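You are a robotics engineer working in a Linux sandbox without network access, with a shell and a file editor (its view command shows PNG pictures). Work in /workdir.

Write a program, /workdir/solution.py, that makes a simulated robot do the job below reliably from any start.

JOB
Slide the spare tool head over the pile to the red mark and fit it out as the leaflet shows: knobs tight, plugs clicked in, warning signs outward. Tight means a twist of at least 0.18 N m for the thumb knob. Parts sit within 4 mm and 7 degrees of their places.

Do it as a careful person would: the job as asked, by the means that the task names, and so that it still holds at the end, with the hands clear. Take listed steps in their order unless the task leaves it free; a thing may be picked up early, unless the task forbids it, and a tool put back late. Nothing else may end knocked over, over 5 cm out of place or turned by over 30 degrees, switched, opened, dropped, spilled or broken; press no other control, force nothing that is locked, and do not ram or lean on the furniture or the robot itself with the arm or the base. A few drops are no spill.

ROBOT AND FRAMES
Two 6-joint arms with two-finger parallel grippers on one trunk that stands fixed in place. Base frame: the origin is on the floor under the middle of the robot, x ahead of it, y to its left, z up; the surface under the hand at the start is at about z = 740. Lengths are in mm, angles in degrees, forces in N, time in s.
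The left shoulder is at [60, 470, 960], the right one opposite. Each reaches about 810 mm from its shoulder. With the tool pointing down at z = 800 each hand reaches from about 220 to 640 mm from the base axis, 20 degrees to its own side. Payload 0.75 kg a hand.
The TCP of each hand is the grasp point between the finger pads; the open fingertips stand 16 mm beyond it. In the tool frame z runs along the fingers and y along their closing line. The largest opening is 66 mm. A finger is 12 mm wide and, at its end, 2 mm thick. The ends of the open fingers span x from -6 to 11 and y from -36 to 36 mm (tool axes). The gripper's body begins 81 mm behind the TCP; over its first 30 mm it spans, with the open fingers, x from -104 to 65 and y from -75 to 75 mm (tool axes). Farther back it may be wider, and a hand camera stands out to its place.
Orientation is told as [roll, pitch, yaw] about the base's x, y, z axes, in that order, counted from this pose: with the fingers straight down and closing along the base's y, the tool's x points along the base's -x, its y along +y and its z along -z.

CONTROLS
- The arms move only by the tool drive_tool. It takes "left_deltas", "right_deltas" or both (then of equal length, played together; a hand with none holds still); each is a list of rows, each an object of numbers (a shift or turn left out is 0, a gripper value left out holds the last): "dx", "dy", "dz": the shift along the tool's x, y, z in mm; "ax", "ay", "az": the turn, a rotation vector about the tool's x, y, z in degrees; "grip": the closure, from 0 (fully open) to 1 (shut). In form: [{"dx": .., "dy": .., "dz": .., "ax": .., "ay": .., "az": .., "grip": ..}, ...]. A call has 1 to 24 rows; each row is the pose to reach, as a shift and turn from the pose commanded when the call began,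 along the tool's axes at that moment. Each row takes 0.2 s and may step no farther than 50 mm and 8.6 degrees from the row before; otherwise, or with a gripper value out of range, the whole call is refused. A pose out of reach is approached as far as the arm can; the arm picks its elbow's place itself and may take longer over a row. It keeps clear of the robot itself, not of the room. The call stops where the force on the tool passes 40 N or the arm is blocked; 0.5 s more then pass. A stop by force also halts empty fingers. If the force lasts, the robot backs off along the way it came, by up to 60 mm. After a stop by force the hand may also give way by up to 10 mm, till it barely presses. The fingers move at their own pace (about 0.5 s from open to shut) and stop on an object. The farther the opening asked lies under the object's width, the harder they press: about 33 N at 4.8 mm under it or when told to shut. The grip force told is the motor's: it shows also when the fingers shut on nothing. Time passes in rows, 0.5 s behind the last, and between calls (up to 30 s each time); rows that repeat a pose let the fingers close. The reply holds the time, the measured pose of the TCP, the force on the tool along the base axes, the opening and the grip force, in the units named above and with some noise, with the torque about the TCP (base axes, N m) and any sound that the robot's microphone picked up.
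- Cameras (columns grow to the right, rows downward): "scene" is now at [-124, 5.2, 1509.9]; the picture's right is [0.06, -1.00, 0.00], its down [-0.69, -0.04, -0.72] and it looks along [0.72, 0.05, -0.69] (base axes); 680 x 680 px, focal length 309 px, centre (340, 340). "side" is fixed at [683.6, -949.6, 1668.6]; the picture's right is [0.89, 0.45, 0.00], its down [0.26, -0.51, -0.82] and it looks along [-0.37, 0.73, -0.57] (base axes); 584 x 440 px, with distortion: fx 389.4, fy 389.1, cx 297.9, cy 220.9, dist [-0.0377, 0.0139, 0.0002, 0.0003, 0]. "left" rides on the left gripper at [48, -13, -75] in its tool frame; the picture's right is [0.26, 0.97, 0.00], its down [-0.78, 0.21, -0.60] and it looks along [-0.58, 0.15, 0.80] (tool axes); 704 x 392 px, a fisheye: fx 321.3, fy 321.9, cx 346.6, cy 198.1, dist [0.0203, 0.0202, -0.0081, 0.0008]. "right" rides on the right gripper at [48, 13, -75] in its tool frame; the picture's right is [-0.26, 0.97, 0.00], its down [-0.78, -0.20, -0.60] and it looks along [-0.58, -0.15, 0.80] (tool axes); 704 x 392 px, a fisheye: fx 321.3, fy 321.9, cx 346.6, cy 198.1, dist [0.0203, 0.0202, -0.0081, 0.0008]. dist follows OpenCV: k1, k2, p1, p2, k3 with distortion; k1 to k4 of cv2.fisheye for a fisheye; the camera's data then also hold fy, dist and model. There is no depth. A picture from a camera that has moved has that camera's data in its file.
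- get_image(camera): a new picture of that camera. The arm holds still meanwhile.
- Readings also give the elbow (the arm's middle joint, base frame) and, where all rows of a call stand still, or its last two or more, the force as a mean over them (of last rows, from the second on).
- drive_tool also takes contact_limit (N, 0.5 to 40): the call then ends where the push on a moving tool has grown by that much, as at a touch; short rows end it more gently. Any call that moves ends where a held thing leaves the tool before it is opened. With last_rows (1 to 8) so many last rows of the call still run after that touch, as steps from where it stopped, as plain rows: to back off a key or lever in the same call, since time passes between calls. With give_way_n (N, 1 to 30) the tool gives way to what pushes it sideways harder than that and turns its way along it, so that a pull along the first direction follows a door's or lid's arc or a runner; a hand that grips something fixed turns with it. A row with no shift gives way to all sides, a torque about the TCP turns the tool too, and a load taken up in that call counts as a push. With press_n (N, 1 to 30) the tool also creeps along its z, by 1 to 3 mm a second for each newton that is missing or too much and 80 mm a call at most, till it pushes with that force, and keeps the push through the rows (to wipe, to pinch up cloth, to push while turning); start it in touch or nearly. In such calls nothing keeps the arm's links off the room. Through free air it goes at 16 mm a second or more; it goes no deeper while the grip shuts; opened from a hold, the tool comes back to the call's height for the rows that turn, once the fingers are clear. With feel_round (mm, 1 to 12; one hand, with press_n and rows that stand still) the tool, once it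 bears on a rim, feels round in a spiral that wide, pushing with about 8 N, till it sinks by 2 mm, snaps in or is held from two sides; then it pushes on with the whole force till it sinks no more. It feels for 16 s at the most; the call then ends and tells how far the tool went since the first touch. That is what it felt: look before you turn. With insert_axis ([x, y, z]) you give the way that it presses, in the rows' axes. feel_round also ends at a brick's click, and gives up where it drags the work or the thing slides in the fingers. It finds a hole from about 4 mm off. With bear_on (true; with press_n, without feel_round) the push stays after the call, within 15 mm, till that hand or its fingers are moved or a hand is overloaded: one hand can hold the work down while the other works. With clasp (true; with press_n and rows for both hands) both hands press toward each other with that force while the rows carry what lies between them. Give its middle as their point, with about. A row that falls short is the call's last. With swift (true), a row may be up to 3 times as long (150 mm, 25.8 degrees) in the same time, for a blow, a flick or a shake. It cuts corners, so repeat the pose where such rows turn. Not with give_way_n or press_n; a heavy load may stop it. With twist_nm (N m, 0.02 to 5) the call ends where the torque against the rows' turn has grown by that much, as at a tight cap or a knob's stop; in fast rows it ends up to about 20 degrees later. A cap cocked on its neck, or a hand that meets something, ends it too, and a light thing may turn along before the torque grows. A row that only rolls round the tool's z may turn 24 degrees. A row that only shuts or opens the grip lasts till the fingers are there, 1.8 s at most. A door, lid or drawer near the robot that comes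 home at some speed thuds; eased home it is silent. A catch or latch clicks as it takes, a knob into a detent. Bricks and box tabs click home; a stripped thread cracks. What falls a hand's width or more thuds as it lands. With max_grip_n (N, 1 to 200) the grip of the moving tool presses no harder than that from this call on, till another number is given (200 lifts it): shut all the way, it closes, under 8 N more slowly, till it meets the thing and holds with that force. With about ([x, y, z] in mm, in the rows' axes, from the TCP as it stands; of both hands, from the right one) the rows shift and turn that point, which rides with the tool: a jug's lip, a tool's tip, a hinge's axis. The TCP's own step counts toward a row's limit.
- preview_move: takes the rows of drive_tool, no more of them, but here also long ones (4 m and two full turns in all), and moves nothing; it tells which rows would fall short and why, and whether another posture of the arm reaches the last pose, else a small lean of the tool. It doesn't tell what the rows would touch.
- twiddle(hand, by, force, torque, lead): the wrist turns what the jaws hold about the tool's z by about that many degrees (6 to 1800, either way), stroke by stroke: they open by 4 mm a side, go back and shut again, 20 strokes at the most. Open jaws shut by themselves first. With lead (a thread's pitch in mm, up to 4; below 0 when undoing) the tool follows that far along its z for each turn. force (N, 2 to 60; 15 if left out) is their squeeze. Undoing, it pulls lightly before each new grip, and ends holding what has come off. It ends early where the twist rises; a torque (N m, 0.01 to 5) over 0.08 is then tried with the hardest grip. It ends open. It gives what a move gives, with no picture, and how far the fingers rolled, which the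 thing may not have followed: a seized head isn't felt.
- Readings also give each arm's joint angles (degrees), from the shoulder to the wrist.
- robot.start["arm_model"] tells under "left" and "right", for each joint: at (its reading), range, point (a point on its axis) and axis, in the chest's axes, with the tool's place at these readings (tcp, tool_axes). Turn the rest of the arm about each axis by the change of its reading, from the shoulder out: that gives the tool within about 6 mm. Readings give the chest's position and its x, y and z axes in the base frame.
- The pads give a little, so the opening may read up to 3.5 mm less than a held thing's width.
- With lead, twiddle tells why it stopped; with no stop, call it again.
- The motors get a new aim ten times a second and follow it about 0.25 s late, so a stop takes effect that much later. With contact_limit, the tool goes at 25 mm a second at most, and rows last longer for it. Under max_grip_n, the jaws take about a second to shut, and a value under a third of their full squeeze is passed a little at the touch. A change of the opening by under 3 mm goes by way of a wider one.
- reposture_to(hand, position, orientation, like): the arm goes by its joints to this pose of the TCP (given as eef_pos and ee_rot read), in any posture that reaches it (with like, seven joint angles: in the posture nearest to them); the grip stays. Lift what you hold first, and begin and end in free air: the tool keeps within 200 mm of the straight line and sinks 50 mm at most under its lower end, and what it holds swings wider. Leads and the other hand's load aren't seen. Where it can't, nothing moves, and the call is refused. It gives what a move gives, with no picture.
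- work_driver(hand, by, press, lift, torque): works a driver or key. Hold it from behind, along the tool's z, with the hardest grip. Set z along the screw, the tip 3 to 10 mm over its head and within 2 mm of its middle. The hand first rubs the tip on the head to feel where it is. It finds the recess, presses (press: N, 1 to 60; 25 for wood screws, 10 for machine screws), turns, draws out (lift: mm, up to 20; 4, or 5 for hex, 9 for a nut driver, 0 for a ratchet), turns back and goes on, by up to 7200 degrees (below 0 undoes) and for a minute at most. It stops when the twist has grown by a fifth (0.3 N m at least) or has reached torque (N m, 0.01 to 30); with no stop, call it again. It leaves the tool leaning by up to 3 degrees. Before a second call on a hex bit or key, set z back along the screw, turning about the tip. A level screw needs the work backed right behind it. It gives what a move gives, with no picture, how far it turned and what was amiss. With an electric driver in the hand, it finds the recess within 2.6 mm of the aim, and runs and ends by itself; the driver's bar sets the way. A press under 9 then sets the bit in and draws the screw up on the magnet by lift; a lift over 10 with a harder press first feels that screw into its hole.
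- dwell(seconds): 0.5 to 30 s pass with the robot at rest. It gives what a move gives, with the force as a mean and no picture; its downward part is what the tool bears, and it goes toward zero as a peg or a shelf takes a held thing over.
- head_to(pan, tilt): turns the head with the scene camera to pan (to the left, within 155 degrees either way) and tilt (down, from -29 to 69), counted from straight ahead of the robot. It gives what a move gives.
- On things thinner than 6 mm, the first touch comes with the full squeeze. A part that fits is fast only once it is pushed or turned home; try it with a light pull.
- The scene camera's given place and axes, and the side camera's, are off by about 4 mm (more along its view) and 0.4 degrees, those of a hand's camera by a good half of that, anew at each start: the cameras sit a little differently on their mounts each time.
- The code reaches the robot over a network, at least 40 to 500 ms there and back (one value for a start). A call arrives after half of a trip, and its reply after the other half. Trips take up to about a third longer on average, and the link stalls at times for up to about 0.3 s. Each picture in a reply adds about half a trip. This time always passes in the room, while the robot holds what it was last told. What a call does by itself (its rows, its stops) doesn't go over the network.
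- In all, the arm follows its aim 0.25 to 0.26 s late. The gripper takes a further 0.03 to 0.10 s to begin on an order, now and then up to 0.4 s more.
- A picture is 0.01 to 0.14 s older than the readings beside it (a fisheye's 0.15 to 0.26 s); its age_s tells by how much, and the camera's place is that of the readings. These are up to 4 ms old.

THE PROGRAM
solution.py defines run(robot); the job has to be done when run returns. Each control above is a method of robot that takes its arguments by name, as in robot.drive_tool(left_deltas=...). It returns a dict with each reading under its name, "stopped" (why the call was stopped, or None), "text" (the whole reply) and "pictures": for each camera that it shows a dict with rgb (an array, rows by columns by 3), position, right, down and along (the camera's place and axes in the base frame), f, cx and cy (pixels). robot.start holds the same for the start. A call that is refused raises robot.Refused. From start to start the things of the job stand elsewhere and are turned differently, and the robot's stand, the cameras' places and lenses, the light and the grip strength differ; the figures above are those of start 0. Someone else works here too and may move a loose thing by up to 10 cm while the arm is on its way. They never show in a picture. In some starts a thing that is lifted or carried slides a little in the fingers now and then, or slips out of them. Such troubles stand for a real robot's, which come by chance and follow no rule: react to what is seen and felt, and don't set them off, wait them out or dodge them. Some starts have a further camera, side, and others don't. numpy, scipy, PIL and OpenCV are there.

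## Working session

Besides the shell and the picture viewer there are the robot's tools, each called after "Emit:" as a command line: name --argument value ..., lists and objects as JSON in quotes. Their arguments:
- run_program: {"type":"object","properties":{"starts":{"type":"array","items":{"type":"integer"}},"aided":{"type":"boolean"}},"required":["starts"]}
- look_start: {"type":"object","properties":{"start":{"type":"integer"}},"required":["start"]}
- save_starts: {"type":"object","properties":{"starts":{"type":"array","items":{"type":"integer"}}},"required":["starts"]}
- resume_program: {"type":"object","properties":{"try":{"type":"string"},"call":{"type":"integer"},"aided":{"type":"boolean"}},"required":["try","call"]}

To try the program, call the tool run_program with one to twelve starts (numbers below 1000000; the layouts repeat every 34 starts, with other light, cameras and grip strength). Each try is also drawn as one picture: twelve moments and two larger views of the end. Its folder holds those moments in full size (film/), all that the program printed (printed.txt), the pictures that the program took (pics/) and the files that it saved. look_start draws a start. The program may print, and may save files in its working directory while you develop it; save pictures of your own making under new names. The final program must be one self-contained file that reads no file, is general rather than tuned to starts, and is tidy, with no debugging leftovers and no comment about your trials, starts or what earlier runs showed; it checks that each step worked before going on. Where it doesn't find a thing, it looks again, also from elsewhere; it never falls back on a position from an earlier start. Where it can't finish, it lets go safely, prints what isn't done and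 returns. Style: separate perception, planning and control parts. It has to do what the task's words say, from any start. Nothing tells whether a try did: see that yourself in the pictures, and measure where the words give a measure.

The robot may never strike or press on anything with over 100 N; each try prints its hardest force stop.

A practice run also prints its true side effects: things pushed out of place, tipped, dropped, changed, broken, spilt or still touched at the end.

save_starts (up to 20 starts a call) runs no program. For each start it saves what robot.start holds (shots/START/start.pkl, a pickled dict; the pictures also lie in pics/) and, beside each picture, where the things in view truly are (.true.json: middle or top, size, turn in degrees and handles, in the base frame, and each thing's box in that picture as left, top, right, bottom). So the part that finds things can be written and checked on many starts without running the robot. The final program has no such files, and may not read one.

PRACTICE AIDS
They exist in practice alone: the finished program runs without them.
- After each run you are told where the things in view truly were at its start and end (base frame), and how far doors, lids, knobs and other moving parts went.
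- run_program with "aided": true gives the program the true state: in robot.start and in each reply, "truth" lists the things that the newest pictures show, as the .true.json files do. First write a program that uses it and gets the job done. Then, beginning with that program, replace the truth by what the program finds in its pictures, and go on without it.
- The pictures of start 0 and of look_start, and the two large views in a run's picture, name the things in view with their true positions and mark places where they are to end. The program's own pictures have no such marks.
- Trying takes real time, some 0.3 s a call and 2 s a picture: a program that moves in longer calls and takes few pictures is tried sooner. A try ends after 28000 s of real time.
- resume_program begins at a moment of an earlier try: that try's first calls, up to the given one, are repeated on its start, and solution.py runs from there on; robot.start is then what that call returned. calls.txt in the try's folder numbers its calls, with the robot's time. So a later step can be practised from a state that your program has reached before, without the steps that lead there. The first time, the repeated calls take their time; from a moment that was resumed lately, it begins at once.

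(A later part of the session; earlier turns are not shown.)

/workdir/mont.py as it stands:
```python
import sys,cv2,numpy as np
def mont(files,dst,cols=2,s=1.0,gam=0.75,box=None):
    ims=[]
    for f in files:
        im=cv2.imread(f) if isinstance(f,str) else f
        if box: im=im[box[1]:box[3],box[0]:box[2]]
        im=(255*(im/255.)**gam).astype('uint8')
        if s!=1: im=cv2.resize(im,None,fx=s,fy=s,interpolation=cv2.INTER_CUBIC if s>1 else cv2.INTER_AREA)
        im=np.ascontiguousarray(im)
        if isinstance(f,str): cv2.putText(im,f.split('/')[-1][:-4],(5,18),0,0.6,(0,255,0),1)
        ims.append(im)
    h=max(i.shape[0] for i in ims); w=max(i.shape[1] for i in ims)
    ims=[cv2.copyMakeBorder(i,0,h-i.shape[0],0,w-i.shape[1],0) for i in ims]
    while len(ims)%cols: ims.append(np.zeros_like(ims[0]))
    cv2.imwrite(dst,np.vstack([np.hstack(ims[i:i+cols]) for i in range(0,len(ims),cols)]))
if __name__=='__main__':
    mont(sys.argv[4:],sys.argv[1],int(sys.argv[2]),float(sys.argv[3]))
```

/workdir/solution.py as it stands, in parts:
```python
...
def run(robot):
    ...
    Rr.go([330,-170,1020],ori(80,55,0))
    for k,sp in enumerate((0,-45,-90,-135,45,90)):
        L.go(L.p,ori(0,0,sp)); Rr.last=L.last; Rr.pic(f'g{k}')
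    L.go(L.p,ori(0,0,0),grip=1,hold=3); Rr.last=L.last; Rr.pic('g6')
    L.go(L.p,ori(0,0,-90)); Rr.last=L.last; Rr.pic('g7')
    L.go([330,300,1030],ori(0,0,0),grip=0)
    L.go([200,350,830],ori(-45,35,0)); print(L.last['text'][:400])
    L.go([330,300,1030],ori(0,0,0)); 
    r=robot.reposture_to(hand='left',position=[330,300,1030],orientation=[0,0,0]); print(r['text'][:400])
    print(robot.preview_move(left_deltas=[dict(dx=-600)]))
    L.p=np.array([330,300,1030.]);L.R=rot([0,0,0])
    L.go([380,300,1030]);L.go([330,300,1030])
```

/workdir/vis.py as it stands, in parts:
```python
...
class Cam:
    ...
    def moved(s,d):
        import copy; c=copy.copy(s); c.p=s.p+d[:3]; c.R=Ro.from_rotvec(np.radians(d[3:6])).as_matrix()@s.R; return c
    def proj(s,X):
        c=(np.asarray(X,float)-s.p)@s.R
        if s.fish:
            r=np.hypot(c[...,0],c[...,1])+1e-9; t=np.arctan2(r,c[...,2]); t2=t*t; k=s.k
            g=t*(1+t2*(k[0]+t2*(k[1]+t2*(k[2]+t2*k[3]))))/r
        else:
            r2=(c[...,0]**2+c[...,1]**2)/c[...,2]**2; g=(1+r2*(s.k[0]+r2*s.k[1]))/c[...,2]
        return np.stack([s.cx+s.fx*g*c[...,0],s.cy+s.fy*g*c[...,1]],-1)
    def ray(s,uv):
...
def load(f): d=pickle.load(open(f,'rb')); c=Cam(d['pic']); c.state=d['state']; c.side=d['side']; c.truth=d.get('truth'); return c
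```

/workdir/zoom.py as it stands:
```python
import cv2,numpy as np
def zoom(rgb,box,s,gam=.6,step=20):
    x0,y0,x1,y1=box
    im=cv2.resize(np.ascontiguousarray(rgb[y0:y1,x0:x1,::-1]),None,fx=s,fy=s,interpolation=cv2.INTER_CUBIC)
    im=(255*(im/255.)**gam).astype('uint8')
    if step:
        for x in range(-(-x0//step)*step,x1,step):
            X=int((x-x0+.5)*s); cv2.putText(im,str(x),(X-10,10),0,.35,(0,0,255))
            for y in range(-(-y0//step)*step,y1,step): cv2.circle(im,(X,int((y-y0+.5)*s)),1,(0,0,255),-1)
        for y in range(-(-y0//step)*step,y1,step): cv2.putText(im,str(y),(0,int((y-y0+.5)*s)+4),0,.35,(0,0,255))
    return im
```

View /workdir/v/a.png

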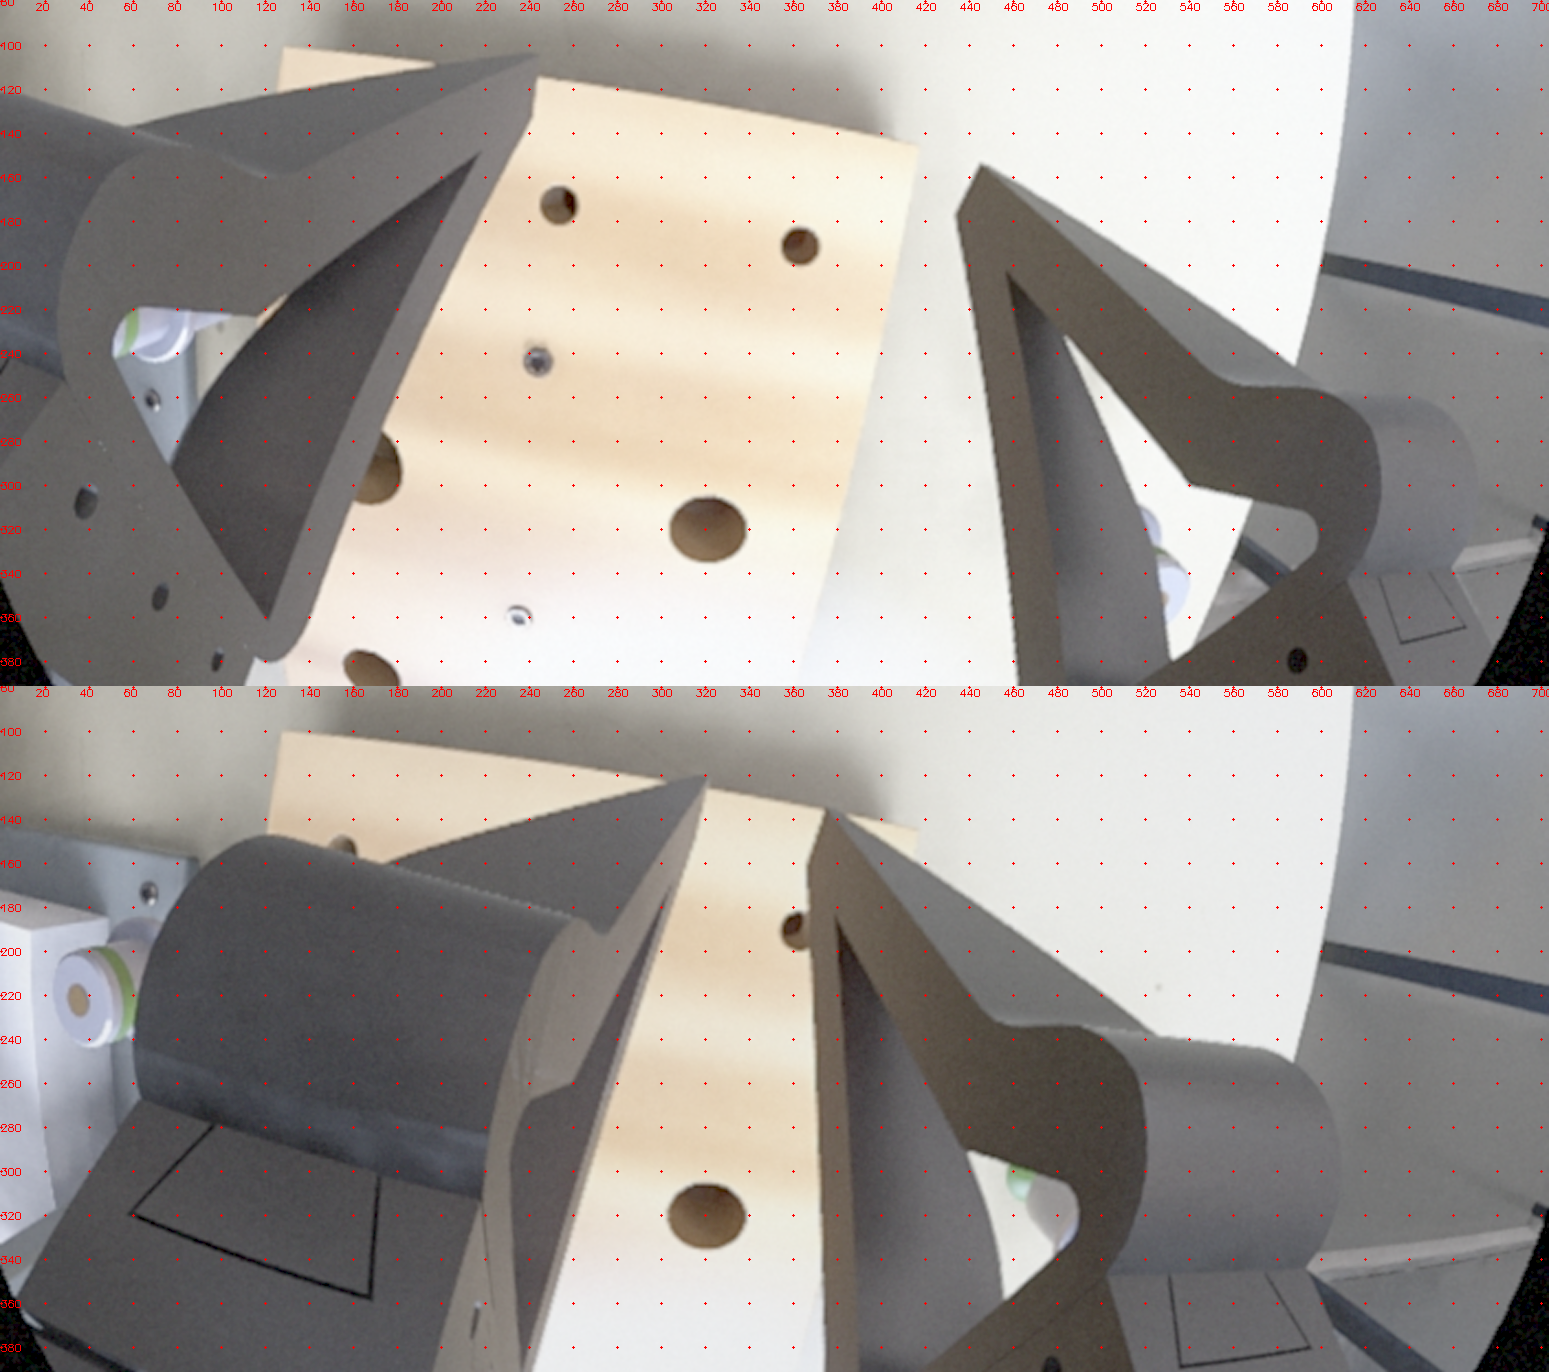

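```bash
cd /workdir; python3 - <<'E'
from vis import *; from xlib import rot
from scipy.optimize import least_squares
c=load('runs/005_start0/cap/fl0.pkl'); R=rot(c.state['left_ee_rot']); p=np.array(c.state['left_eef_pos'])
c.p=R.T@(c.p-p); c.R=R.T@c.R; print(c.p.round(2),c.R.T.round(4))
O={(65.9,-1):dict(tn=(538,53),tf=(531,117),ap=(478,152),k=(290,175),far=(268,620),h1=(86,501),ji=(65,383)),
(65.9,1):dict(tn=(982,163),tf=(956,215),ap=(1007,272),k=(1232,383),wk=(1190,484),h1=(1297,660),ji=(1348,580),jo=(1452,568)),
(17,-1):dict(tn=(706,774),ap=(675,878),k=(604,934),wk=(574,1083),ji=(482,1198),jo=(142,1101),h1=(477,1320)),
(17,1):dict(tn=(826,808),tf=(807,868),ap=(836,915),k=(1003,1023),wk=(967,1149),ji=(1108,1274),jo=(1310,1270),h1=(1052,1367))}
px=lambda w,U:np.array([U[0]/2.2-.5,80+(U[1]-(686 if w==17 else 0))/2.2-.5])
N='tn tf ap k wk h1 ji jo'.split()
def res(x):
    cc=c.moved(np.r_[0,x[0],0,x[1:4]]); X=dict(zip(N,x[4:].reshape(-1,3)))
    return np.concatenate([cc.proj((X[n]+[0,w/2,0])*[1,s,1])-px(w,U) for (w,s),d in O.items() for n,U in d.items() if n in X]+[x[1:4]*3])
s=least_squares(res,np.r_[np.zeros(4),np.zeros(3*len(N))],loss='soft_l1'); print(s.x[:4].round(2),np.abs(s.fun).max())
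X=dict(zip(N,s.x[4:].reshape(-1,3)))
for n in N: print(n,X[n].round(1))
cc=c.moved(np.r_[0,s.x[0],0,s.x[1:4]])
A=np.array([X[n] for n in 'tn tf ap k wk ji'.split()]); pl=np.linalg.lstsq(np.c_[A[:,2],np.ones(6)],A[:,1],rcond=None)[0]; print('inner plane y=a z+b',pl)
def inner(w,sg,U):
    v=cc.ray(px(w,U))*[1,sg,1]; o=cc.p*[1,sg,1]-[0,w/2,0]; t=(pl[0]*o[2]+pl[1]-o[1])/(v[1]-pl[0]*v[2]); return (o+t*v).round(1)
for w,sg,U in [(65.9,-1,(268,620)),(65.9,-1,(305,625)),(65.9,-1,(265,662)),(65.9,-1,(400,380)),(65.9,1,(1015,670)),(65.9,1,(1300,387)),(65.9,1,(1355,410)),(65.9,1,(1380,480)),(65.9,1,(1365,555)),(65.9,1,(1392,675)),(17,1,(1085,1026)),(17,1,(1130,1060)),(17,1,(1146,1150))]: print(U,inner(w,sg,U))
# outer line: intersect two sight planes
def plane(w,sg,U,V):
    o=cc.p*[1,sg,1]-[0,w/2,0]; n=np.cross(cc.ray(px(w,U))*[1,sg,1],cc.ray(px(w,V))*[1,sg,1]); n/=np.linalg.norm(n); return n,n@o
Ps=[plane(65.9,-1,(540,53),(130,126)),plane(65.9,1,(985,163),(1295,365)),plane(17,-1,(706,774),(390,862)),plane(17,1,(830,808),(1157,1035))]
M=np.array([p[0] for p in Ps]); b=np.array([p[1] for p in Ps])
for z in (16,0,-20,-40): print(z,np.linalg.lstsq(M[:,:2],b-M[:,2]*z,rcond=None)[:2])
E
```

```text
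[ 47.03 -12.95 -76.2 ] [[ 0.2562  0.9666  0.0015]
 [-0.7757  0.2066 -0.5963]
 [-0.5767  0.1516  0.8028]]
[ 1.73 -0.02 -0.   -0.25] 8.167167947602906
tn [ 7.7  0.5 15.6]
tf [-2.   0.1 14.7]
ap [ 2.   1.7 -3.8]
k [ 19.    5.8 -39.7]
wk [  9.7   6.1 -44.3]
h1 [ 11.4   7.9 -62.8]
ji [ 18.3   8.1 -59.8]
jo [ 19.   26.1 -60.4]
inner plane y=a z+b [-0.10291793  1.71311533]
(268, 620) [-18.6   7.5 -56.1]
(305, 625) [-27.1   7.1 -52.7]
(265, 662) [-22.3   7.8 -59.2]
(400, 380) [-16.9   4.3 -25.2]
(1015, 670) [-25.    6.6 -47. ]
(1300, 387) [ 24.1   6.4 -45.4]
(1355, 410) [ 26.7   6.9 -50.4]
(1380, 480) [ 25.1   7.5 -55.8]
(1365, 555) [ 20.8   7.8 -59.4]
(1392, 675) [ 18.1   8.7 -68. ]
(1085, 1026) [ 25.2   6.5 -46.7]
(1130, 1060) [ 26.8   7.  -51.1]
(1146, 1150) [ 24.7   7.5 -55.9]
16 (array([7.45721792, 1.06031114]), array([0.09198467]))
0 (array([10.8155543 ,  7.70022792]), array([0.06993638]))
-20 (array([15.01347477, 16.00012389]), array([0.05534865]))
-40 (array([19.21139524, 24.30001986]), array([0.05517495]))
```

```bash
mkdir -p /workdir/src; cd /workdir; cat > src/00_head.py <<'E'
"""Slide the spare tool head to the red mark and fit it out as its leaflet shows.

Lengths are in mm and angles in degrees. Poses are 4 x 4 matrices. The file has
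five parts: geometry, models, perception, planning and control; run() is last.
"""
import copy
import itertools

import cv2
import numpy as np
from scipy.spatial import ConvexHull
from scipy.spatial.transform import Rotation

E
cat > src/10_geometry.py <<'E'

# =============================================================================
# Geometry
# =============================================================================

UP = np.array([0.0, 0.0, 1.0])


def vec(*values):
    return np.array(values, float)


def unit(v):
    return v / (np.linalg.norm(v, axis=-1, keepdims=True) + 1e-12)


def norm(v):
    return float(np.linalg.norm(v))


def wrap(angle, period=360.0):
    return (angle + period / 2) % period - period / 2


def turn(rotvec):
    """Rotation matrix of a rotation vector."""
    return cv2.Rodrigues(np.radians(np.asarray(rotvec, float)))[0]


def turn_vector(matrix):
    return Rotation.from_matrix(matrix[:3, :3]).as_rotvec(degrees=True)


def rot_y(angle):
    return turn([0, angle, 0])


def rot_z(angle):
    return turn([0, 0, angle])


def pose(position=(0, 0, 0), rotation=None):
    matrix = np.eye(4)
    matrix[:3, 3] = position
    if rotation is not None:
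        matrix[:3, :3] = rotation
    return matrix


def inverse(matrix):
    return pose(-matrix[:3, :3].T @ matrix[:3, 3], matrix[:3, :3].T)


def apply(matrix, points):
    return np.asarray(points, float) @ matrix[:3, :3].T + matrix[:3, 3]


def shifted(matrix, offset):
    return pose(offset) @ matrix


def nudged(matrix, twist, pivot):
    """The pose turned about a pivot by twist[3:], then shifted by twist[:3]."""
    rotation = turn(twist[3:])
    return pose(twist[:3] + pivot - rotation @ pivot, rotation) @ matrix


def twist_between(start, end):
    """Shift and turn, along the outer axes, that take one pose to another."""
    return np.r_[end[:3, 3] - start[:3, 3], turn_vector(end[:3, :3] @ start[:3, :3].T)]


def blend(start, end, share):
    return nudged(start, share * twist_between(start, end), start[:3, 3])


def heading(v):
    return float(np.degrees(np.arctan2(v[1], v[0])))


def angle_between(a, b):
    return float(np.degrees(np.arccos(np.clip(unit(a) @ unit(b), -1, 1))))


def aligning(a, b):
    """The least rotation that takes direction a to direction b."""
    axis = np.cross(a, b)
    if norm(axis) < 1e-9:
        axis = np.cross(a, [0.6, 0.8, 0.0])
    return turn(unit(axis) * angle_between(a, b))


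class Body:
    """A rigid thing: convex solids that hide and block, and the edges it shows.

    Every solid and edge carries the name of a colour of PALETTE.
    """

    def __init__(self, step):
        self.step = step            # spacing of the edge samples
        self.hulls = []             # (plane normals, plane offsets)
        self.drums = []             # upright cylinders: x, y, radius, z0, z1
        self.flanks = []            # cone flanks: x, y, r0, z0, r1, z1
        self.hull_colours, self.drum_colours = [], []
        self.points, self.tangents = np.zeros((0, 3)), np.zeros((0, 3))
        self.corners = np.zeros((0, 3))

    def _add_edge(self, points, tangents):
        self.points = np.vstack([self.points, points])
        self.tangents = np.vstack([self.tangents, tangents])

    def lines(self, corners, closed=False):
        corners = np.array(corners, float)
        ends = np.roll(corners, -1, 0) if closed else corners[1:]
        for a, b in zip(corners, ends):
            count = max(1, round(norm(b - a) / self.step))
            share = (np.arange(count)[:, None] + 0.5) / count
            self._add_edge(a + share * (b - a), np.tile(unit(b - a), (count, 1)))
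        return self

    def rectangle(self, xs, ys, z):
        return self.lines([(xs[i], ys[j], z) for i, j in ((0, 0), (1, 0), (1, 1), (0, 1))], True)

    def circle(self, x, y, z, radius):
        count = max(14, round(2 * np.pi * radius / min(self.step, 3.0)))
        a = np.arange(count) * 2 * np.pi / count
        self._add_edge(np.c_[x + radius * np.cos(a), y + radius * np.sin(a), z + 0 * a],
                       np.c_[-np.sin(a), np.cos(a), 0 * a])
        return self

    def hull(self, corners, colour):
        planes = np.unique(ConvexHull(corners).equations.round(6), axis=0)
        self.hulls.append((planes[:, :3], -planes[:, 3]))
        self.hull_colours.append(colour)
        self.corners = np.vstack([self.corners, corners])
        return self

    def box(self, xs, ys, zs, colour, edges=True):
        self.hull(np.array(list(itertools.product(xs, ys, zs)), float), colour)
        if edges:
            self.rectangle(xs, ys, zs[0]).rectangle(xs, ys, zs[1])
            for x, y in itertools.product(xs, ys):
                self.lines([(x, y, zs[0]), (x, y, zs[1])])
        return self

    def lathe(self, sections, x=0.0, y=0.0):
        """Turned sections (z0, z1, r0, r1, colour) about an upright axis."""
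        for z0, z1, r0, r1, colour in sections:
            self.flanks.append((x, y, r0, z0, r1, z1))
            slices = 1 + int(abs(r1 - r0) / 1.6)
            zs, rs = np.linspace(z0, z1, slices + 1), np.linspace(r0, r1, slices + 1)
            for i in range(slices):
                self.drums.append((x, y, min(rs[i], rs[i + 1]), zs[i], zs[i + 1]))
                self.drum_colours.append(colour)
            rim = [(x + i * r, y + j * r, z) for r, z in ((r0, z0), (r1, z1))
                   for i, j in ((1, 0), (0, 1), (-1, 0), (0, -1))]
            self.corners = np.vstack([self.corners, rim])
        for radius, z in {(s[2 + i], s[i]) for s in sections for i in (0, 1)}:
            self.circle(x, y, z, radius)
        return self

    def outline(self, eye):
        """Edge samples and their tangents, with the flanks' outlines as seen from eye."""
        points, tangents = [self.points], [self.tangents]
        for x, y, r0, z0, r1, z1 in self.flanks:
            count = round((z1 - z0) / self.step)
            away = vec(eye[0] - x, eye[1] - y)
            cosine = (r0 + (r1 - r0) * (eye[2] - z0) / (z1 - z0)) / (norm(away) + 1e-9)
            if count == 0 or abs(cosine) > 0.95:
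                continue
            share = (np.arange(count)[:, None] + 0.5) / count
            for sign in (1, -1):
                a = np.arctan2(away[1], away[0]) + sign * np.arccos(cosine)
                low, high = (vec(x + r * np.cos(a), y + r * np.sin(a), z)
                             for r, z in ((r0, z0), (r1, z1)))
                points.append(low + share * (high - low))
                tangents.append(np.tile(unit(high - low), (count, 1)))
        return np.vstack(points), np.vstack(tangents)

    def entries(self, eye, rays, grow=0.0):
        """For each solid, the multiple of each ray at which it enters (inf: it misses)."""
        found = []
        with np.errstate(divide="ignore", invalid="ignore"):
            for normals, offsets in self.hulls:
                rate = rays @ normals.T + 1e-12
                reach = (offsets + grow - normals @ eye) / rate
                near = np.where(rate < 0, reach, 0).max(1).clip(0)
                far = np.where(rate > 0, reach, np.inf).min(1)
                found.append(np.where(near < far, near, np.inf)[None])
            if self.drums:
                x, y, radius, z0, z1 = np.array(self.drums).T[:, :, None]
                dx, dy = eye[0] - x, eye[1] - y
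                a = rays[:, 0] ** 2 + rays[:, 1] ** 2 + 1e-12
                b = dx * rays[:, 0] + dy * rays[:, 1]
                root = np.sqrt(b * b - a * (dx * dx + dy * dy - (radius + grow) ** 2))
                low, high = (z0 - grow - eye[2]) / rays[:, 2], (z1 + grow - eye[2]) / rays[:, 2]
                near = np.maximum((-b - root) / a, np.minimum(low, high)).clip(0)
                far = np.minimum((-b + root) / a, np.maximum(low, high))
                found.append(np.where(near < far, near, np.inf))
        return np.vstack(found)

    def hides(self, eye, points, grow):
        return self.entries(eye, points - eye, grow).min(0) < 1.0

    def distance(self, points):
        """Distance from each point to the nearest solid (negative inside)."""
        least = np.full(len(points), np.inf)
        for normals, offsets in self.hulls:
            over = points @ normals.T - offsets
            if len(offsets) == 6:
                gap = np.linalg.norm(over.clip(0), axis=1) + over.max(1).clip(None, 0)
            else:
                gap = over.max(1)
            least = np.minimum(least, gap)
        for x, y, radius, z0, z1 in self.drums:
            out = np.hypot(points[:, 0] - x, points[:, 1] - y) - radius
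            off = np.maximum(z0 - points[:, 2], points[:, 2] - z1)
            gap = np.hypot(out.clip(0), off.clip(0)) + np.maximum(out, off).clip(None, 0)
            least = np.minimum(least, gap)
        return least

E
cat > src/40_camera.py <<'E'

# =============================================================================
# Perception: pictures, and fitting a body's edges to them
# =============================================================================

class View:
    """One picture of a hand camera. Its pose is the best belief and may be refined."""

    def __init__(self, picture):
        self.rgb = np.ascontiguousarray(picture["rgb"])
        self.focal = vec(picture["f"], picture["fy"])
        self.centre = vec(picture["cx"], picture["cy"])
        self.warp = np.array(picture["dist"], float)
        u, _, vt = np.linalg.svd(np.c_[picture["right"], picture["down"], picture["along"]])
        self.read_pose = pose(picture["position"], u @ vt)
        self.pose = self.read_pose.copy()
        self.tone = np.log(cv2.GaussianBlur(self.rgb.astype(np.float32), (0, 0), 0.7) + 20)
        self.size = vec(self.rgb.shape[1], self.rgb.shape[0])
        self._grain = {}

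    @property
    def eye(self):
        return self.pose[:3, 3]

    def _bend(self, angle):
        a2, k = angle * angle, self.warp
        return 1 + a2 * (k[0] + a2 * (k[1] + a2 * (k[2] + a2 * k[3])))

    def project(self, points):
        local = (points - self.eye) @ self.pose[:3, :3]
        radius = np.hypot(local[..., 0], local[..., 1]) + 1e-9
        angle = np.minimum(np.arctan2(radius, local[..., 2]), 1.6)
        gain = angle * self._bend(angle) / radius
        return self.centre + self.focal * local[..., :2] * gain[..., None]

    def rays(self, pixels):
        flat = (np.asarray(pixels, float) - self.centre) / self.focal
        radius = np.linalg.norm(flat, axis=-1, keepdims=True) + 1e-9
        angle = radius
        for _ in range(6):
            angle = radius / self._bend(angle)
        local = np.concatenate([flat / radius * np.sin(angle), np.cos(angle)], -1)
        return local @ self.pose[:3, :3].T

    def on_level(self, pixels, z):
        rays = self.rays(pixels)
        return self.eye + rays * ((z - self.eye[2]) / np.minimum(rays[..., 2:], -1e-3))

    def shows(self, pixels, border=4):
        inside = ((pixels > border) & (pixels < self.size - 1 - border)).all(-1)
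        return inside & (np.linalg.norm(pixels - self.centre, axis=-1) < 352 - border)

    def grain(self, blur):
        """Edge direction (as a doubled angle) per pixel, saturating with contrast."""
        if blur not in self._grain:
            gx = cv2.Sobel(self.tone, cv2.CV_32F, 1, 0, scale=1 / 8)
            gy = cv2.Sobel(self.tone, cv2.CV_32F, 0, 1, scale=1 / 8)
            xx, xy, yy = (gx * gx).mean(2), (gx * gy).mean(2), (gy * gy).mean(2)
            field = np.dstack([xx - yy, 2 * xy]) / (xx + yy + 0.03 ** 2)[..., None]
            self._grain[blur] = cv2.GaussianBlur(field, (0, 0), blur) if blur else field
        return self._grain[blur]


def sample(image, pixels):
    """Bilinear samples of an image at an array of pixels of any shape."""
    flat = pixels.reshape(-1, 2).astype(np.float32)
    padded = np.zeros((-(-len(flat) // 1024) * 1024, 2), np.float32)
    padded[:len(flat)] = flat
    out = cv2.remap(image, padded.reshape(-1, 1024, 2), None, cv2.INTER_LINEAR,
                    borderMode=cv2.BORDER_REPLICATE)
    return out.reshape(len(padded), -1)[:len(flat)].reshape(pixels.shape[:-1] + (-1,))


def hidden(eye, points, things, grow):
    """Which points lie behind any of the things, a list of (body, pose)."""
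    mask = np.zeros(len(points), bool)
    for body, where in things:
        back = inverse(where)
        mask |= body.hides(apply(back, eye), apply(back, points), grow)
    return mask


def visible_edges(view, things, screens=(), grow=1.0):
    """Edge samples of the things that neither they nor the screens hide from the view."""
    points, tangents = [], []
    for body, where in things:
        p, t = body.outline(apply(inverse(where), view.eye))
        points.append(apply(where, p))
        tangents.append(t @ where[:3, :3].T)
    points, tangents = np.vstack(points), np.vstack(tangents)
    keep = view.shows(view.project(points))
    keep &= np.abs((unit(points - view.eye) * tangents).sum(1)) < 0.97
    points, tangents = points[keep], tangents[keep]
    keep = ~hidden(view.eye, points, things, -0.15) & ~hidden(view.eye, points, screens, grow)
    return points[keep], tangents[keep]


def edge_normals(view, points, tangents):
    pixels = view.project(points)
    along = unit(view.project(points + 0.2 * tangents) - pixels)
    return pixels, np.stack([-along[..., 1], along[..., 0]], -1)


def edge_agreement(view, pixels, normals, blur=0):
    """Per sample, from -1 to 1: does the picture have an edge of that direction there?"""
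    field = sample(view.grain(blur), pixels)
    nx, ny = normals[..., 0], normals[..., 1]
    return (field[..., 0] * (nx * nx - ny * ny) + field[..., 1] * 2 * nx * ny) * view.shows(pixels)


def nearest_edges(view, pixels, normals, reach):
    """Offset along each normal to the likeliest edge within reach, and its weight."""
    steps = np.arange(-np.ceil(reach) - 1.5, np.ceil(reach) + 1.6, 0.5)
    line = pixels[:, None] + steps[:, None] * normals[:, None]
    along = np.stack([normals[:, 1], -normals[:, 0]], -1)[:, None]
    rows = [sample(view.tone, line + k * along) for k in (-1, 0, 1)]
    mean = sum(rows) / 3
    across = np.sqrt(((mean[:, 2:] - mean[:, :-2]) ** 2).mean(2))
    aside = np.sqrt((((rows[2] - rows[0]) / 2)[:, 1:-1] ** 2).mean(2))
    low, mid, high = across[:, :-2], across[:, 1:-1], across[:, 2:]
    clarity = (mid ** 2 - 2 * aside[:, 1:-1] ** 2).clip(0) / (mid ** 2 + 0.035 ** 2)
    merit = clarity * mid ** 0.25 * ((mid >= low) & (mid > high))
    merit = merit * np.exp(-0.5 * (steps[2:-2] / (0.7 * reach)) ** 2)
    i, k = np.arange(len(pixels)), merit.argmax(1)
    fine = 0.25 * (low - high)[i, k] / np.minimum((low - 2 * mid + high)[i, k], -1e-9)
    return steps[2:-2][k] + fine.clip(-0.5, 0.5), clarity[i, k] * (merit[i, k] > 0)


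class Fit:
    """Result of an edge fit: the motion found, and how well the picture bears it out."""

    def __init__(self, motion, support, count, spread):
        self.motion, self.support, self.count, self.spread = motion, support, count, spread


def fit_edges(view, points, tangents, pivot, freedom, reaches=(6, 4, 3, 2, 1.5, 1.5)):
    """Move edge samples rigidly till they lie on the picture's edges.

    freedom is a 6 x n matrix: its columns are the twists about the pivot that are
    allowed, each as large as one standard deviation of what is known beforehand.
    """
    count = freedom.shape[1]
    state, spread, support = np.zeros(count), np.full(6, np.inf), 0.0
    if len(points) < 8:
        return Fit(np.eye(4), 0.0, len(points), spread)
    for reach in reaches:
        motion = nudged(np.eye(4), freedom @ state, pivot)
        moved = apply(motion, points)
        pixels, normals = edge_normals(view, moved, tangents @ motion[:3, :3].T)
        offsets, weights = nearest_edges(view, pixels, normals, reach)
        weights = weights * view.shows(pixels)
        pull = np.stack([((view.project(moved + 0.1 * axis) - pixels) * normals).sum(1) * 10
                         for axis in np.eye(3)], 1)
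        lever = moved - apply(motion, pivot)
        slope = np.c_[pull, np.radians(np.cross(lever, pull))] @ freedom
        change = np.zeros(count)
        for _ in range(4):
            miss = offsets - slope @ change
            trust = weights / (1 + (miss / (0.45 * reach)) ** 2) ** 2 / max(1.0, 0.5 * reach) ** 2
            info = slope.T @ (slope * trust[:, None]) + np.eye(count)
            change = np.linalg.solve(info, slope.T @ (trust * offsets) - state)
        state += change
        support = float(np.mean(weights * (np.abs(offsets - slope @ change) < 1.0)))
        spread = np.sqrt(np.diag(freedom @ np.linalg.solve(info, freedom.T)).clip(0))
    return Fit(nudged(np.eye(4), freedom @ state, pivot), support, len(points), spread)


def best_swing(view, points, tangents, spans, step, blur):
    """Search turns about the eye that bring the edge samples onto edges; best first."""
    pixels, normals = edge_normals(view, points, tangents)
    axes = view.pose[:3, :3].T
    flow = np.stack([view.project(apply(nudged(np.eye(4), np.r_[0, 0, 0, axis], view.eye), points))
                     - pixels for axis in axes], -1)
    grids = [np.arange(-round(s / d), round(s / d) + 1) * d
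             for s, d in zip(spans, (step, step, 2 * step))]
    turns = np.stack(np.meshgrid(*grids, indexing="ij"), -1).reshape(-1, 3)
    scores = np.concatenate([
        edge_agreement(view, pixels + np.einsum("pij,tj->tpi", flow, part), normals, blur).mean(1)
        for part in np.array_split(turns, 1 + len(turns) * len(points) // 400000)])
    best = []
    for i in np.argsort(-scores)[:200]:
        if len(best) < 3 and all(norm(turns[i] - other) > 4 * step for other in best):
            best.append(turns[i])
    return [nudged(np.eye(4), np.r_[0, 0, 0, t @ axes], view.eye) for t in best]

E
cat > build.py <<'E'
import glob,sys
def source(): return ''.join(open(f).read() for f in sorted(glob.glob('/workdir/src/*.py')))
def load(g):
    for f in sorted(glob.glob('/workdir/src/*.py')): exec(compile(open(f).read(),f,'exec'),g)
if __name__=='__main__':
    s=source()
    for f in sys.argv[1:]: s+='\n'+open(f).read()
    open('/workdir/solution.py','w').write(s.rstrip('\n')+'\n'); print(len(s.split('\n')),'lines')
E
cat > dev.py <<'E'
import build,pickle,os,sys,time,glob,json
build.load(globals())
from zoom import zoom
from mont import mont
np.set_printoptions(suppress=True,precision=2,linewidth=170)
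R0=np.diag([-1.,1,-1])
def cap(f):
    d=pickle.load(open(f,'rb')); v=View(d['pic']); v.state=d['state']; v.side=d['side']; v.truth=d.get('truth'); v.width=v.state[v.side+'_width']
    v.tool=pose(v.state[v.side+'_eef_pos'],Rotation.from_euler('xyz',v.state[v.side+'_ee_rot'],degrees=True).as_matrix()@R0)
    v.mount=inverse(v.tool)@v.read_pose; v.name=os.path.basename(f)[:-4]
    return v
def overlay(v,sets,box=(0,0,704,392),s=2,gam=.7,flip=True,step=0):
    box=[int(b) for b in box]; box=[max(box[0],0),max(box[1],0),min(box[2],704),min(box[3],392)]
    im=zoom(v.rgb,box,s,gam,step)
    for P,c in zip(sets,[(0,255,0),(255,0,255),(0,0,255),(255,255,0),(0,255,255)]*9):
        for u in (v.project(P) if P.shape[-1]==3 else P): cv2.circle(im,tuple(((u-box[:2]+.5)*s*16-8).astype(int)),int(12 if s<3 else 16),c,-1,cv2.LINE_AA,4)
    return np.ascontiguousarray(im[::-1,::-1]) if flip else im
def around(v,P,m=15):
    u=v.project(P); return (*(u.min(0)-m),*(u.max(0)+m))
def sheet(ims,dst='v/a.png',cols=2): mont(ims,dst,cols,1,1)
E
cat > src/20_models.py <<'E'

def make_finger():
    """The finger on the tool's +y side, at an opening of 0."""
    finger = Body(3.0)
    finger.hull(vec((7.7, 0.3, 15.6), (-2, 0.2, 15.2), (7.5, 1.2, 15.6), (-2, 1.2, 15.2),
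                    (19, 5.8, -40), (19.2, 24.3, -40), (-27, 7, -52), (-23, 25, -42),
                    (19, 8, -60), (19, 26, -60), (-22, 8, -60), (-22, 26, -60)), "finger")
    finger.hull(vec(*[(x, y, z) for x, z in ((18, -39), (25, -45), (27.3, -51), (25, -57), (18, -61))
                      for y in (1.7 - 0.103 * z, 26.2)]), "finger")
    finger.box((-21, 19), (8, 26.2), (-82, -60), "finger", edges=False)
    finger.lines([(19, 5.8, -39.7), (7.7, 0.3, 15.6), (-2, 0.2, 15.0), (-25.5, 6.7, -48.5)])
    finger.lines([(7.5, 1.1, 15.8), (19.2, 24.3, -40)])
    return finger


FINGER = make_finger()


def fingers_at(tool, width):
    """Both fingers as (body, pose); the second one is the mirror image of the first."""
    return [(FINGER, tool @ pose((0, side * width / 2, 0), np.diag([1, side, 1]))) for side in (1, -1)]

E
cat > fixfit.py <<'E'
from dev import *
P0=dict(pf=-68,pb=16,pw=137,pt=838,pu=826,bx=-7.5,by=73,br=13,ix=-9,iy=24,ir=10,nx=-56.5,ny=21.7,nr=4.5,sx=-15,sy=121,sa=4.5,sb=10.5,tx=-58,ty=84,tr=3,tt=854,
 kf=18,kb=78,kw=53,kt=850,vx=46,vy=-29.5,vr=4.5,hx=46,hy=29.5,hr=12,h0=862,h1=890,cx=-35,ca=7,c0=39,c1=51,ct=852,
 bf=-83,bb=100,bw=195,bt=750,b0=744,lf=-60,lb=55,lw=165,lt=780,of=15,ob=100,o0=168,o1=184,ot=843,rf=82,rb=104,rw=184,rt=846,ys=0)
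def model(P):
    g=type('o',(),P); H=Body(5)
    H.box((g.pf,g.pb),(-g.pw,g.pw),(g.pu,g.pt),'')
    H.box((g.kf,g.kb),(-g.kw,g.kw),(g.pt-4,g.kt),'',edges=False).rectangle((g.kf,g.kb),(-g.kw,g.kw),g.kt)
    for s in(1,-1):
        H.circle(g.bx,s*g.by,g.pt,g.br).circle(g.ix,s*g.iy,g.pt,g.ir).circle(g.nx,s*g.ny,g.pt,g.nr).rectangle((g.sx-g.sa,g.sx+g.sa),(s*g.sy-g.sb,s*g.sy+g.sb),g.pt)
        H.lathe([(g.pt,g.tt,g.tr,g.tr,'')],g.tx,s*g.ty)
        H.box((g.cx-g.ca,g.cx+g.ca),(s*g.c0,s*g.c1),(g.pt,g.ct),'')
    H.circle(g.vx,g.vy,g.kt,g.vr).lathe([(g.h0,g.h1,g.hr,g.hr,'')],g.hx,g.hy)
    F=Body(9)
    F.box((g.bf,g.bb),(-g.bw,g.bw),(g.b0,g.bt),'').box((g.lf,g.lb),(-g.lw,g.lw),(g.bt,g.lt),'').box((g.rf,g.rb),(-g.rw,g.rw),(g.ot,g.rt),'')
    for s in(1,-1): F.box((g.of,g.ob),(s*g.o0,s*g.o1),(g.bt,g.ot),'')
    return [(H,pose((440,20,0))),(F,pose((440,-20+g.ys,0)))]
if __name__=='__main__':
    D=pickle.load(open('ba0.pkl','rb')); ims=[]
    for k in ('h4','h9','h11','h18'):
        v=cap(f'runs/004_start6/cap/{k}.pkl'); v.pose=nudged(v.pose,D[k],v.eye)
        p,t=visible_edges(v,model(P0),fingers_at(v.pose@inverse(v.mount),v.width),2)
        ims.append(overlay(v,[p],(40,30,680,392),1.4))
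    sheet(ims)
E
python3 fixfit.py
```

```text
(no output)
```

View /workdir/v/a.png

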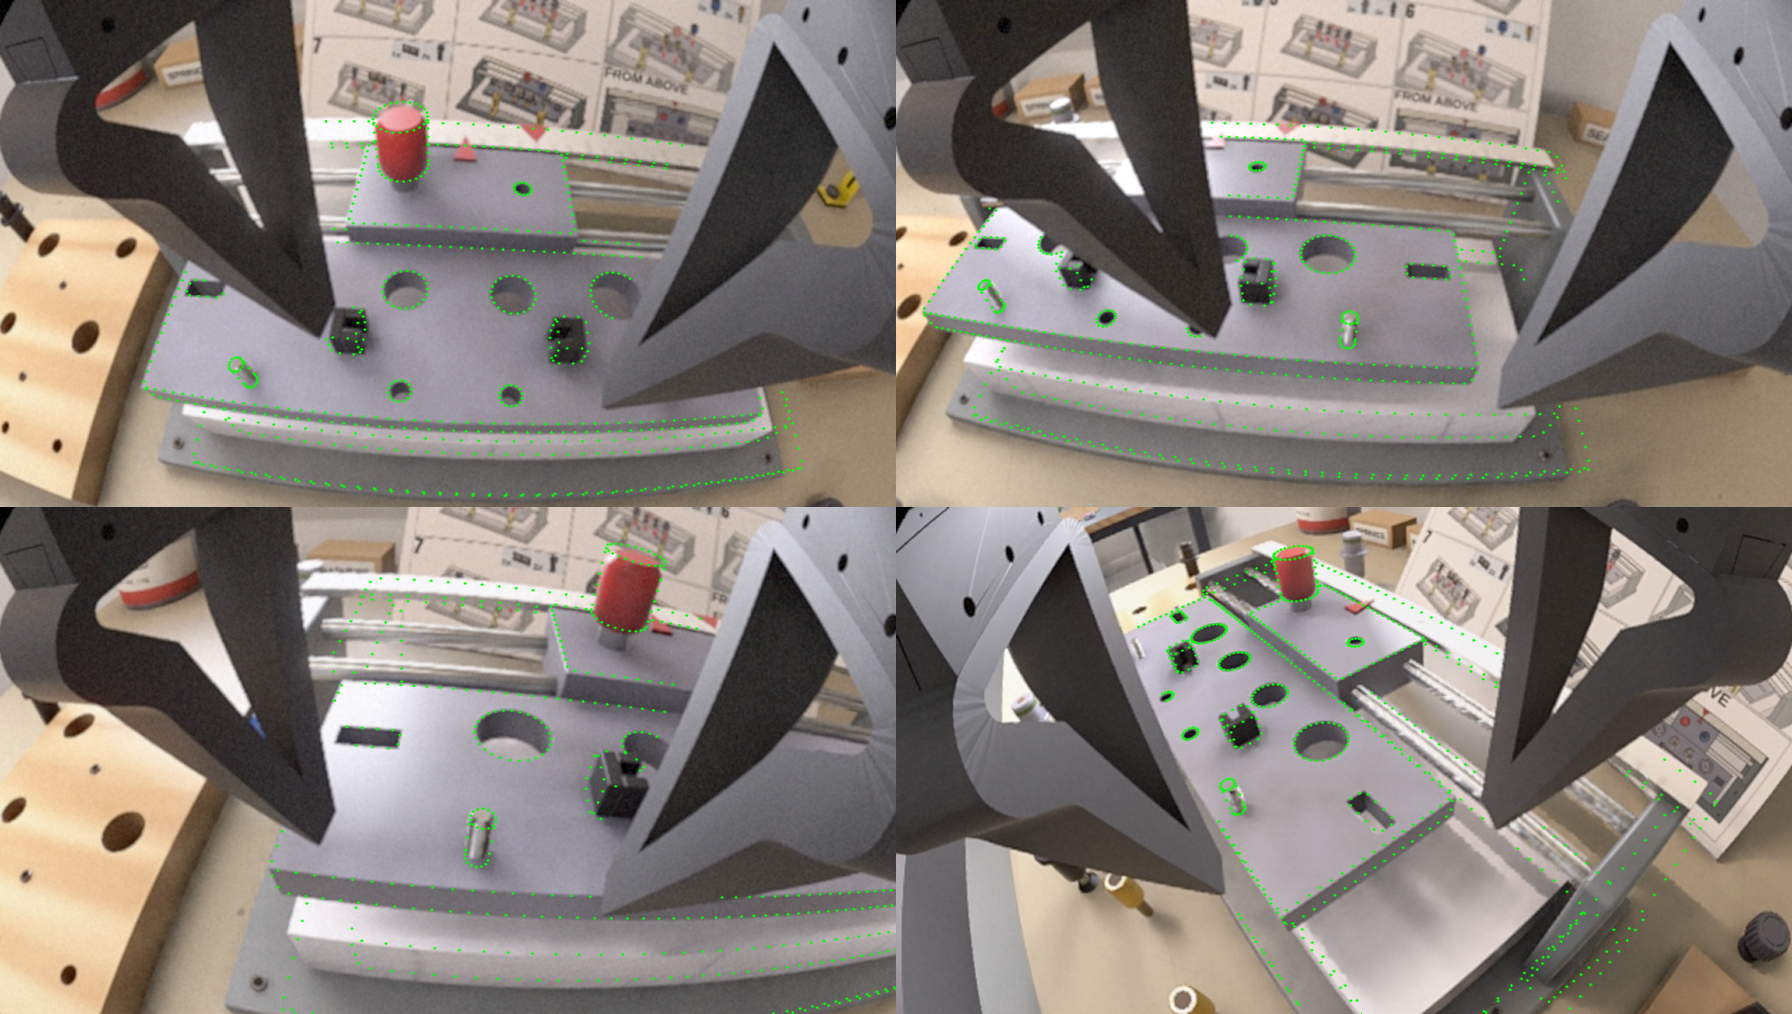

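```bash
cd /workdir; cat > pba.py <<'E'
"parametric edge bundle adjustment"
from dev import *
def allpts(things,eye):
    P=[];T=[]
    for b,w in things:
        p,t=b.outline(apply(inverse(w),eye)); P.append(apply(w,p)); T.append(t@w[:3,:3].T)
    return np.vstack(P),np.vstack(T)
def pba(model,P,views,fixed=(),reaches=(8,6,4,3,2,1.5,1.5),sig=8,campri=(8,8,8,3,3,3),screens=None):
    names=[k for k in P if k not in fixed]; P=dict(P); n=len(names); start=dict(P)
    for reach in reaches:
        kinds={getattr(v,'key',0) for v in views}
        M={k:model(P,k) for k in kinds}; dM={k:[model({**P,a:P[a]+1e-3},k) for a in names] for k in kinds}
        N=n+6*len(views); rows=[]
        for i,v in enumerate(views):
            key=getattr(v,'key',0); th=M[key]; p,t=allpts(th,v.eye)
            keep=v.shows(v.project(p))&(np.abs((unit(p-v.eye)*t).sum(1))<.97)&~hidden(v.eye,p,th,-.15)&~hidden(v.eye,p,fingers_at(v.pose@inverse(v.mount),v.width)+(screens(v) if screens else []),3)
            if keep.sum()<5: continue
            uv,nr=edge_normals(v,p[keep],t[keep]); off,w=nearest_edges(v,uv,nr,reach)
            pull=np.stack([((v.project(p[keep]+.1*a)-uv)*nr).sum(1)*10 for a in np.eye(3)],1)
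            J=np.zeros((len(uv),N))
            for j in range(n):
                q=allpts(dM[key][j],v.eye)[0]
                if q.shape==p.shape:
                    d=(q-p)[keep]*1e3; d[np.abs(d).max(1)>30]=0; J[:,j]=(d*pull).sum(1)
            J[:,n+6*i:n+6*i+6]=-np.c_[pull,np.radians(np.cross(p[keep]-v.eye,pull))]
            rows.append((J,off,w)); v.pts=p[keep]; v.sup=np.mean(w*(np.abs(off)<1))
        J,off,w=[np.concatenate(a) for a in zip(*rows)]
        pri=np.r_[np.full(n,sig),np.tile(campri,len(views))]**-2.; x=np.zeros(N)
        x0=np.r_[[P[a]-start[a] for a in names],np.zeros(N-n)]
        for _ in range(5):
            tr=w/(1+((off-J@x)/(.45*reach))**2)**2; A=J.T@(J*tr[:,None])+np.diag(pri); x=np.linalg.solve(A,J.T@(tr*off)-pri*x0)
        for j,a in enumerate(names): P[a]+=x[j]
        for i,v in enumerate(views): v.pose=nudged(v.pose,x[n+6*i:n+6*i+6],v.eye)
    sd=np.sqrt(np.diag(np.linalg.inv(A)))
    print(', '.join(f'{a}={P[a]:.1f}'+('?' if sd[j]>.6 else '') for j,a in enumerate(names)))
    print('support',' '.join(f'{v.name}:{getattr(v,"sup",0):.2f}' for v in views))
    return P
E
cat > fixfit.py <<'E'
from pba import *
P0=dict(pf=-68,pb=16,pw=137,pt=838,pu=826,bx=-7.5,by=73,br=13,ix=-9,iy=24,ir=10,nx=-56.5,ny=21.7,nr=4.5,sx=-15,sy=121,sa=4.5,sb=10.5,tx=-58,ty=84,tr=3,tt=854,
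 kf=18,kb=78,kw=53,kt=850,vx=46,vy=-29.5,vr=4.5,hx=46,hy=29.5,hr=12,h0=862,h1=886,cx=-35,ca=7,c0=39,c1=51,ct=852,
 bf=-83,bb=100,bw=195,bt=750,lf=-60,lb=55,lw=165,lt=780,of=15,ob=100,o0=170,o1=184,ot=843,rf=82,rb=104,rw=184,rt=846,ys=0,
 qf=-20,qb=98,q0=-405,q1=-265,qt=760, gx=5,gy=-290,gz=814,ga=9,gb=13,g0=792,ux=75,uy=-335,ua=45,ub=1.5,ut=788,gd=90)
def model(P,key=0):
    g=type('o',(),P); H=Body(5)
    H.box((g.pf,g.pb),(-g.pw,g.pw),(g.pu,g.pt),'')
    H.box((g.kf,g.kb),(-g.kw,g.kw),(g.pt-4,g.kt),'',edges=False).rectangle((g.kf,g.kb),(-g.kw,g.kw),g.kt)
    for s in(1,-1):
        H.circle(g.bx,s*g.by,g.pt,g.br).circle(g.ix,s*g.iy,g.pt,g.ir).circle(g.nx,s*g.ny,g.pt,g.nr).rectangle((g.sx-g.sa,g.sx+g.sa),(s*g.sy-g.sb,s*g.sy+g.sb),g.pt)
        H.lathe([(g.pt,g.tt,g.tr,g.tr,'')],g.tx,s*g.ty)
        H.box((g.cx-g.ca,g.cx+g.ca),(s*g.c0,s*g.c1),(g.pt,g.ct),'')
    H.circle(g.vx,g.vy,g.kt,g.vr).lathe([(g.h0,g.h1,g.hr,g.hr,'')],g.hx,g.hy)
    F=Body(9)
    F.box((g.bf,g.bb),(-g.bw,g.bw),(740,g.bt),'').box((g.lf,g.lb),(-g.lw,g.lw),(g.bt,g.lt),'').box((g.rf,g.rb),(-g.rw,g.rw),(g.ot,g.rt),'')
    for s in(1,-1): F.box((g.of,g.ob),(s*g.o0,s*g.o1),(g.bt,g.ot),'')
    return [(H,pose((440,20,0))),(F,pose((440,g.ys,0)))]
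if __name__=='__main__':
    D=pickle.load(open('ba0.pkl','rb')); V=[]
    for k in D:
        v=cap(f'runs/004_start6/cap/{k}.pkl'); v.pose=nudged(v.pose,D[k],v.eye); V.append(v)
    P={k:v for k,v in P0.items() if k[0] not in 'qgu'}
    P=pba(model,P,V,fixed=('bt','pt','vx'),reaches=(8,8,6,6,4,3,2,1.5,1.5))
    pickle.dump((P,{v.name:v.pose for v in V}),open('fix1.pkl','wb'))
    sheet([overlay(v,[v.pts],(40,30,680,392),1.4) for v in V if v.name in('h3','h9','h15','h18')])
E
time python3 fixfit.py
```

```text
pf=-67.6, pb=16.5, pw=137.1, pu=824.8, bx=-7.1, by=72.3, br=12.7, ix=-9.0, iy=23.4, ir=9.7, nx=-55.7, ny=21.6, nr=3.6, sx=-14.7, sy=120.3, sa=4.2, sb=10.0, tx=-55.9, ty=83.9, tr=1.5, tt=852.8, kf=16.3, kb=78.0, kw=54.0, kt=849.4, vy=-29.3, vr=3.2, hx=45.8, hy=29.2, hr=10.8, h0=862.0?, h1=889.1, cx=-34.5, ca=6.7, c0=37.6, c1=49.4, ct=851.5, bf=-86.8, bb=99.8, bw=199.0, lf=-63.3, lb=54.3, lw=166.4, lt=785.8, of=15.8, ob=91.3?, o0=169.5?, o1=178.2?, ot=849.7, rf=77.5, rb=100.0, rw=179.0?, rt=849.7, ys=0.1
support h3:0.66 h4:0.74 h9:0.74 h10:0.76 h11:0.68 h15:0.73 h18:0.67 h19:0.70
real	0m5.147s
user	0m5.957s
sys	0m0.226s
```

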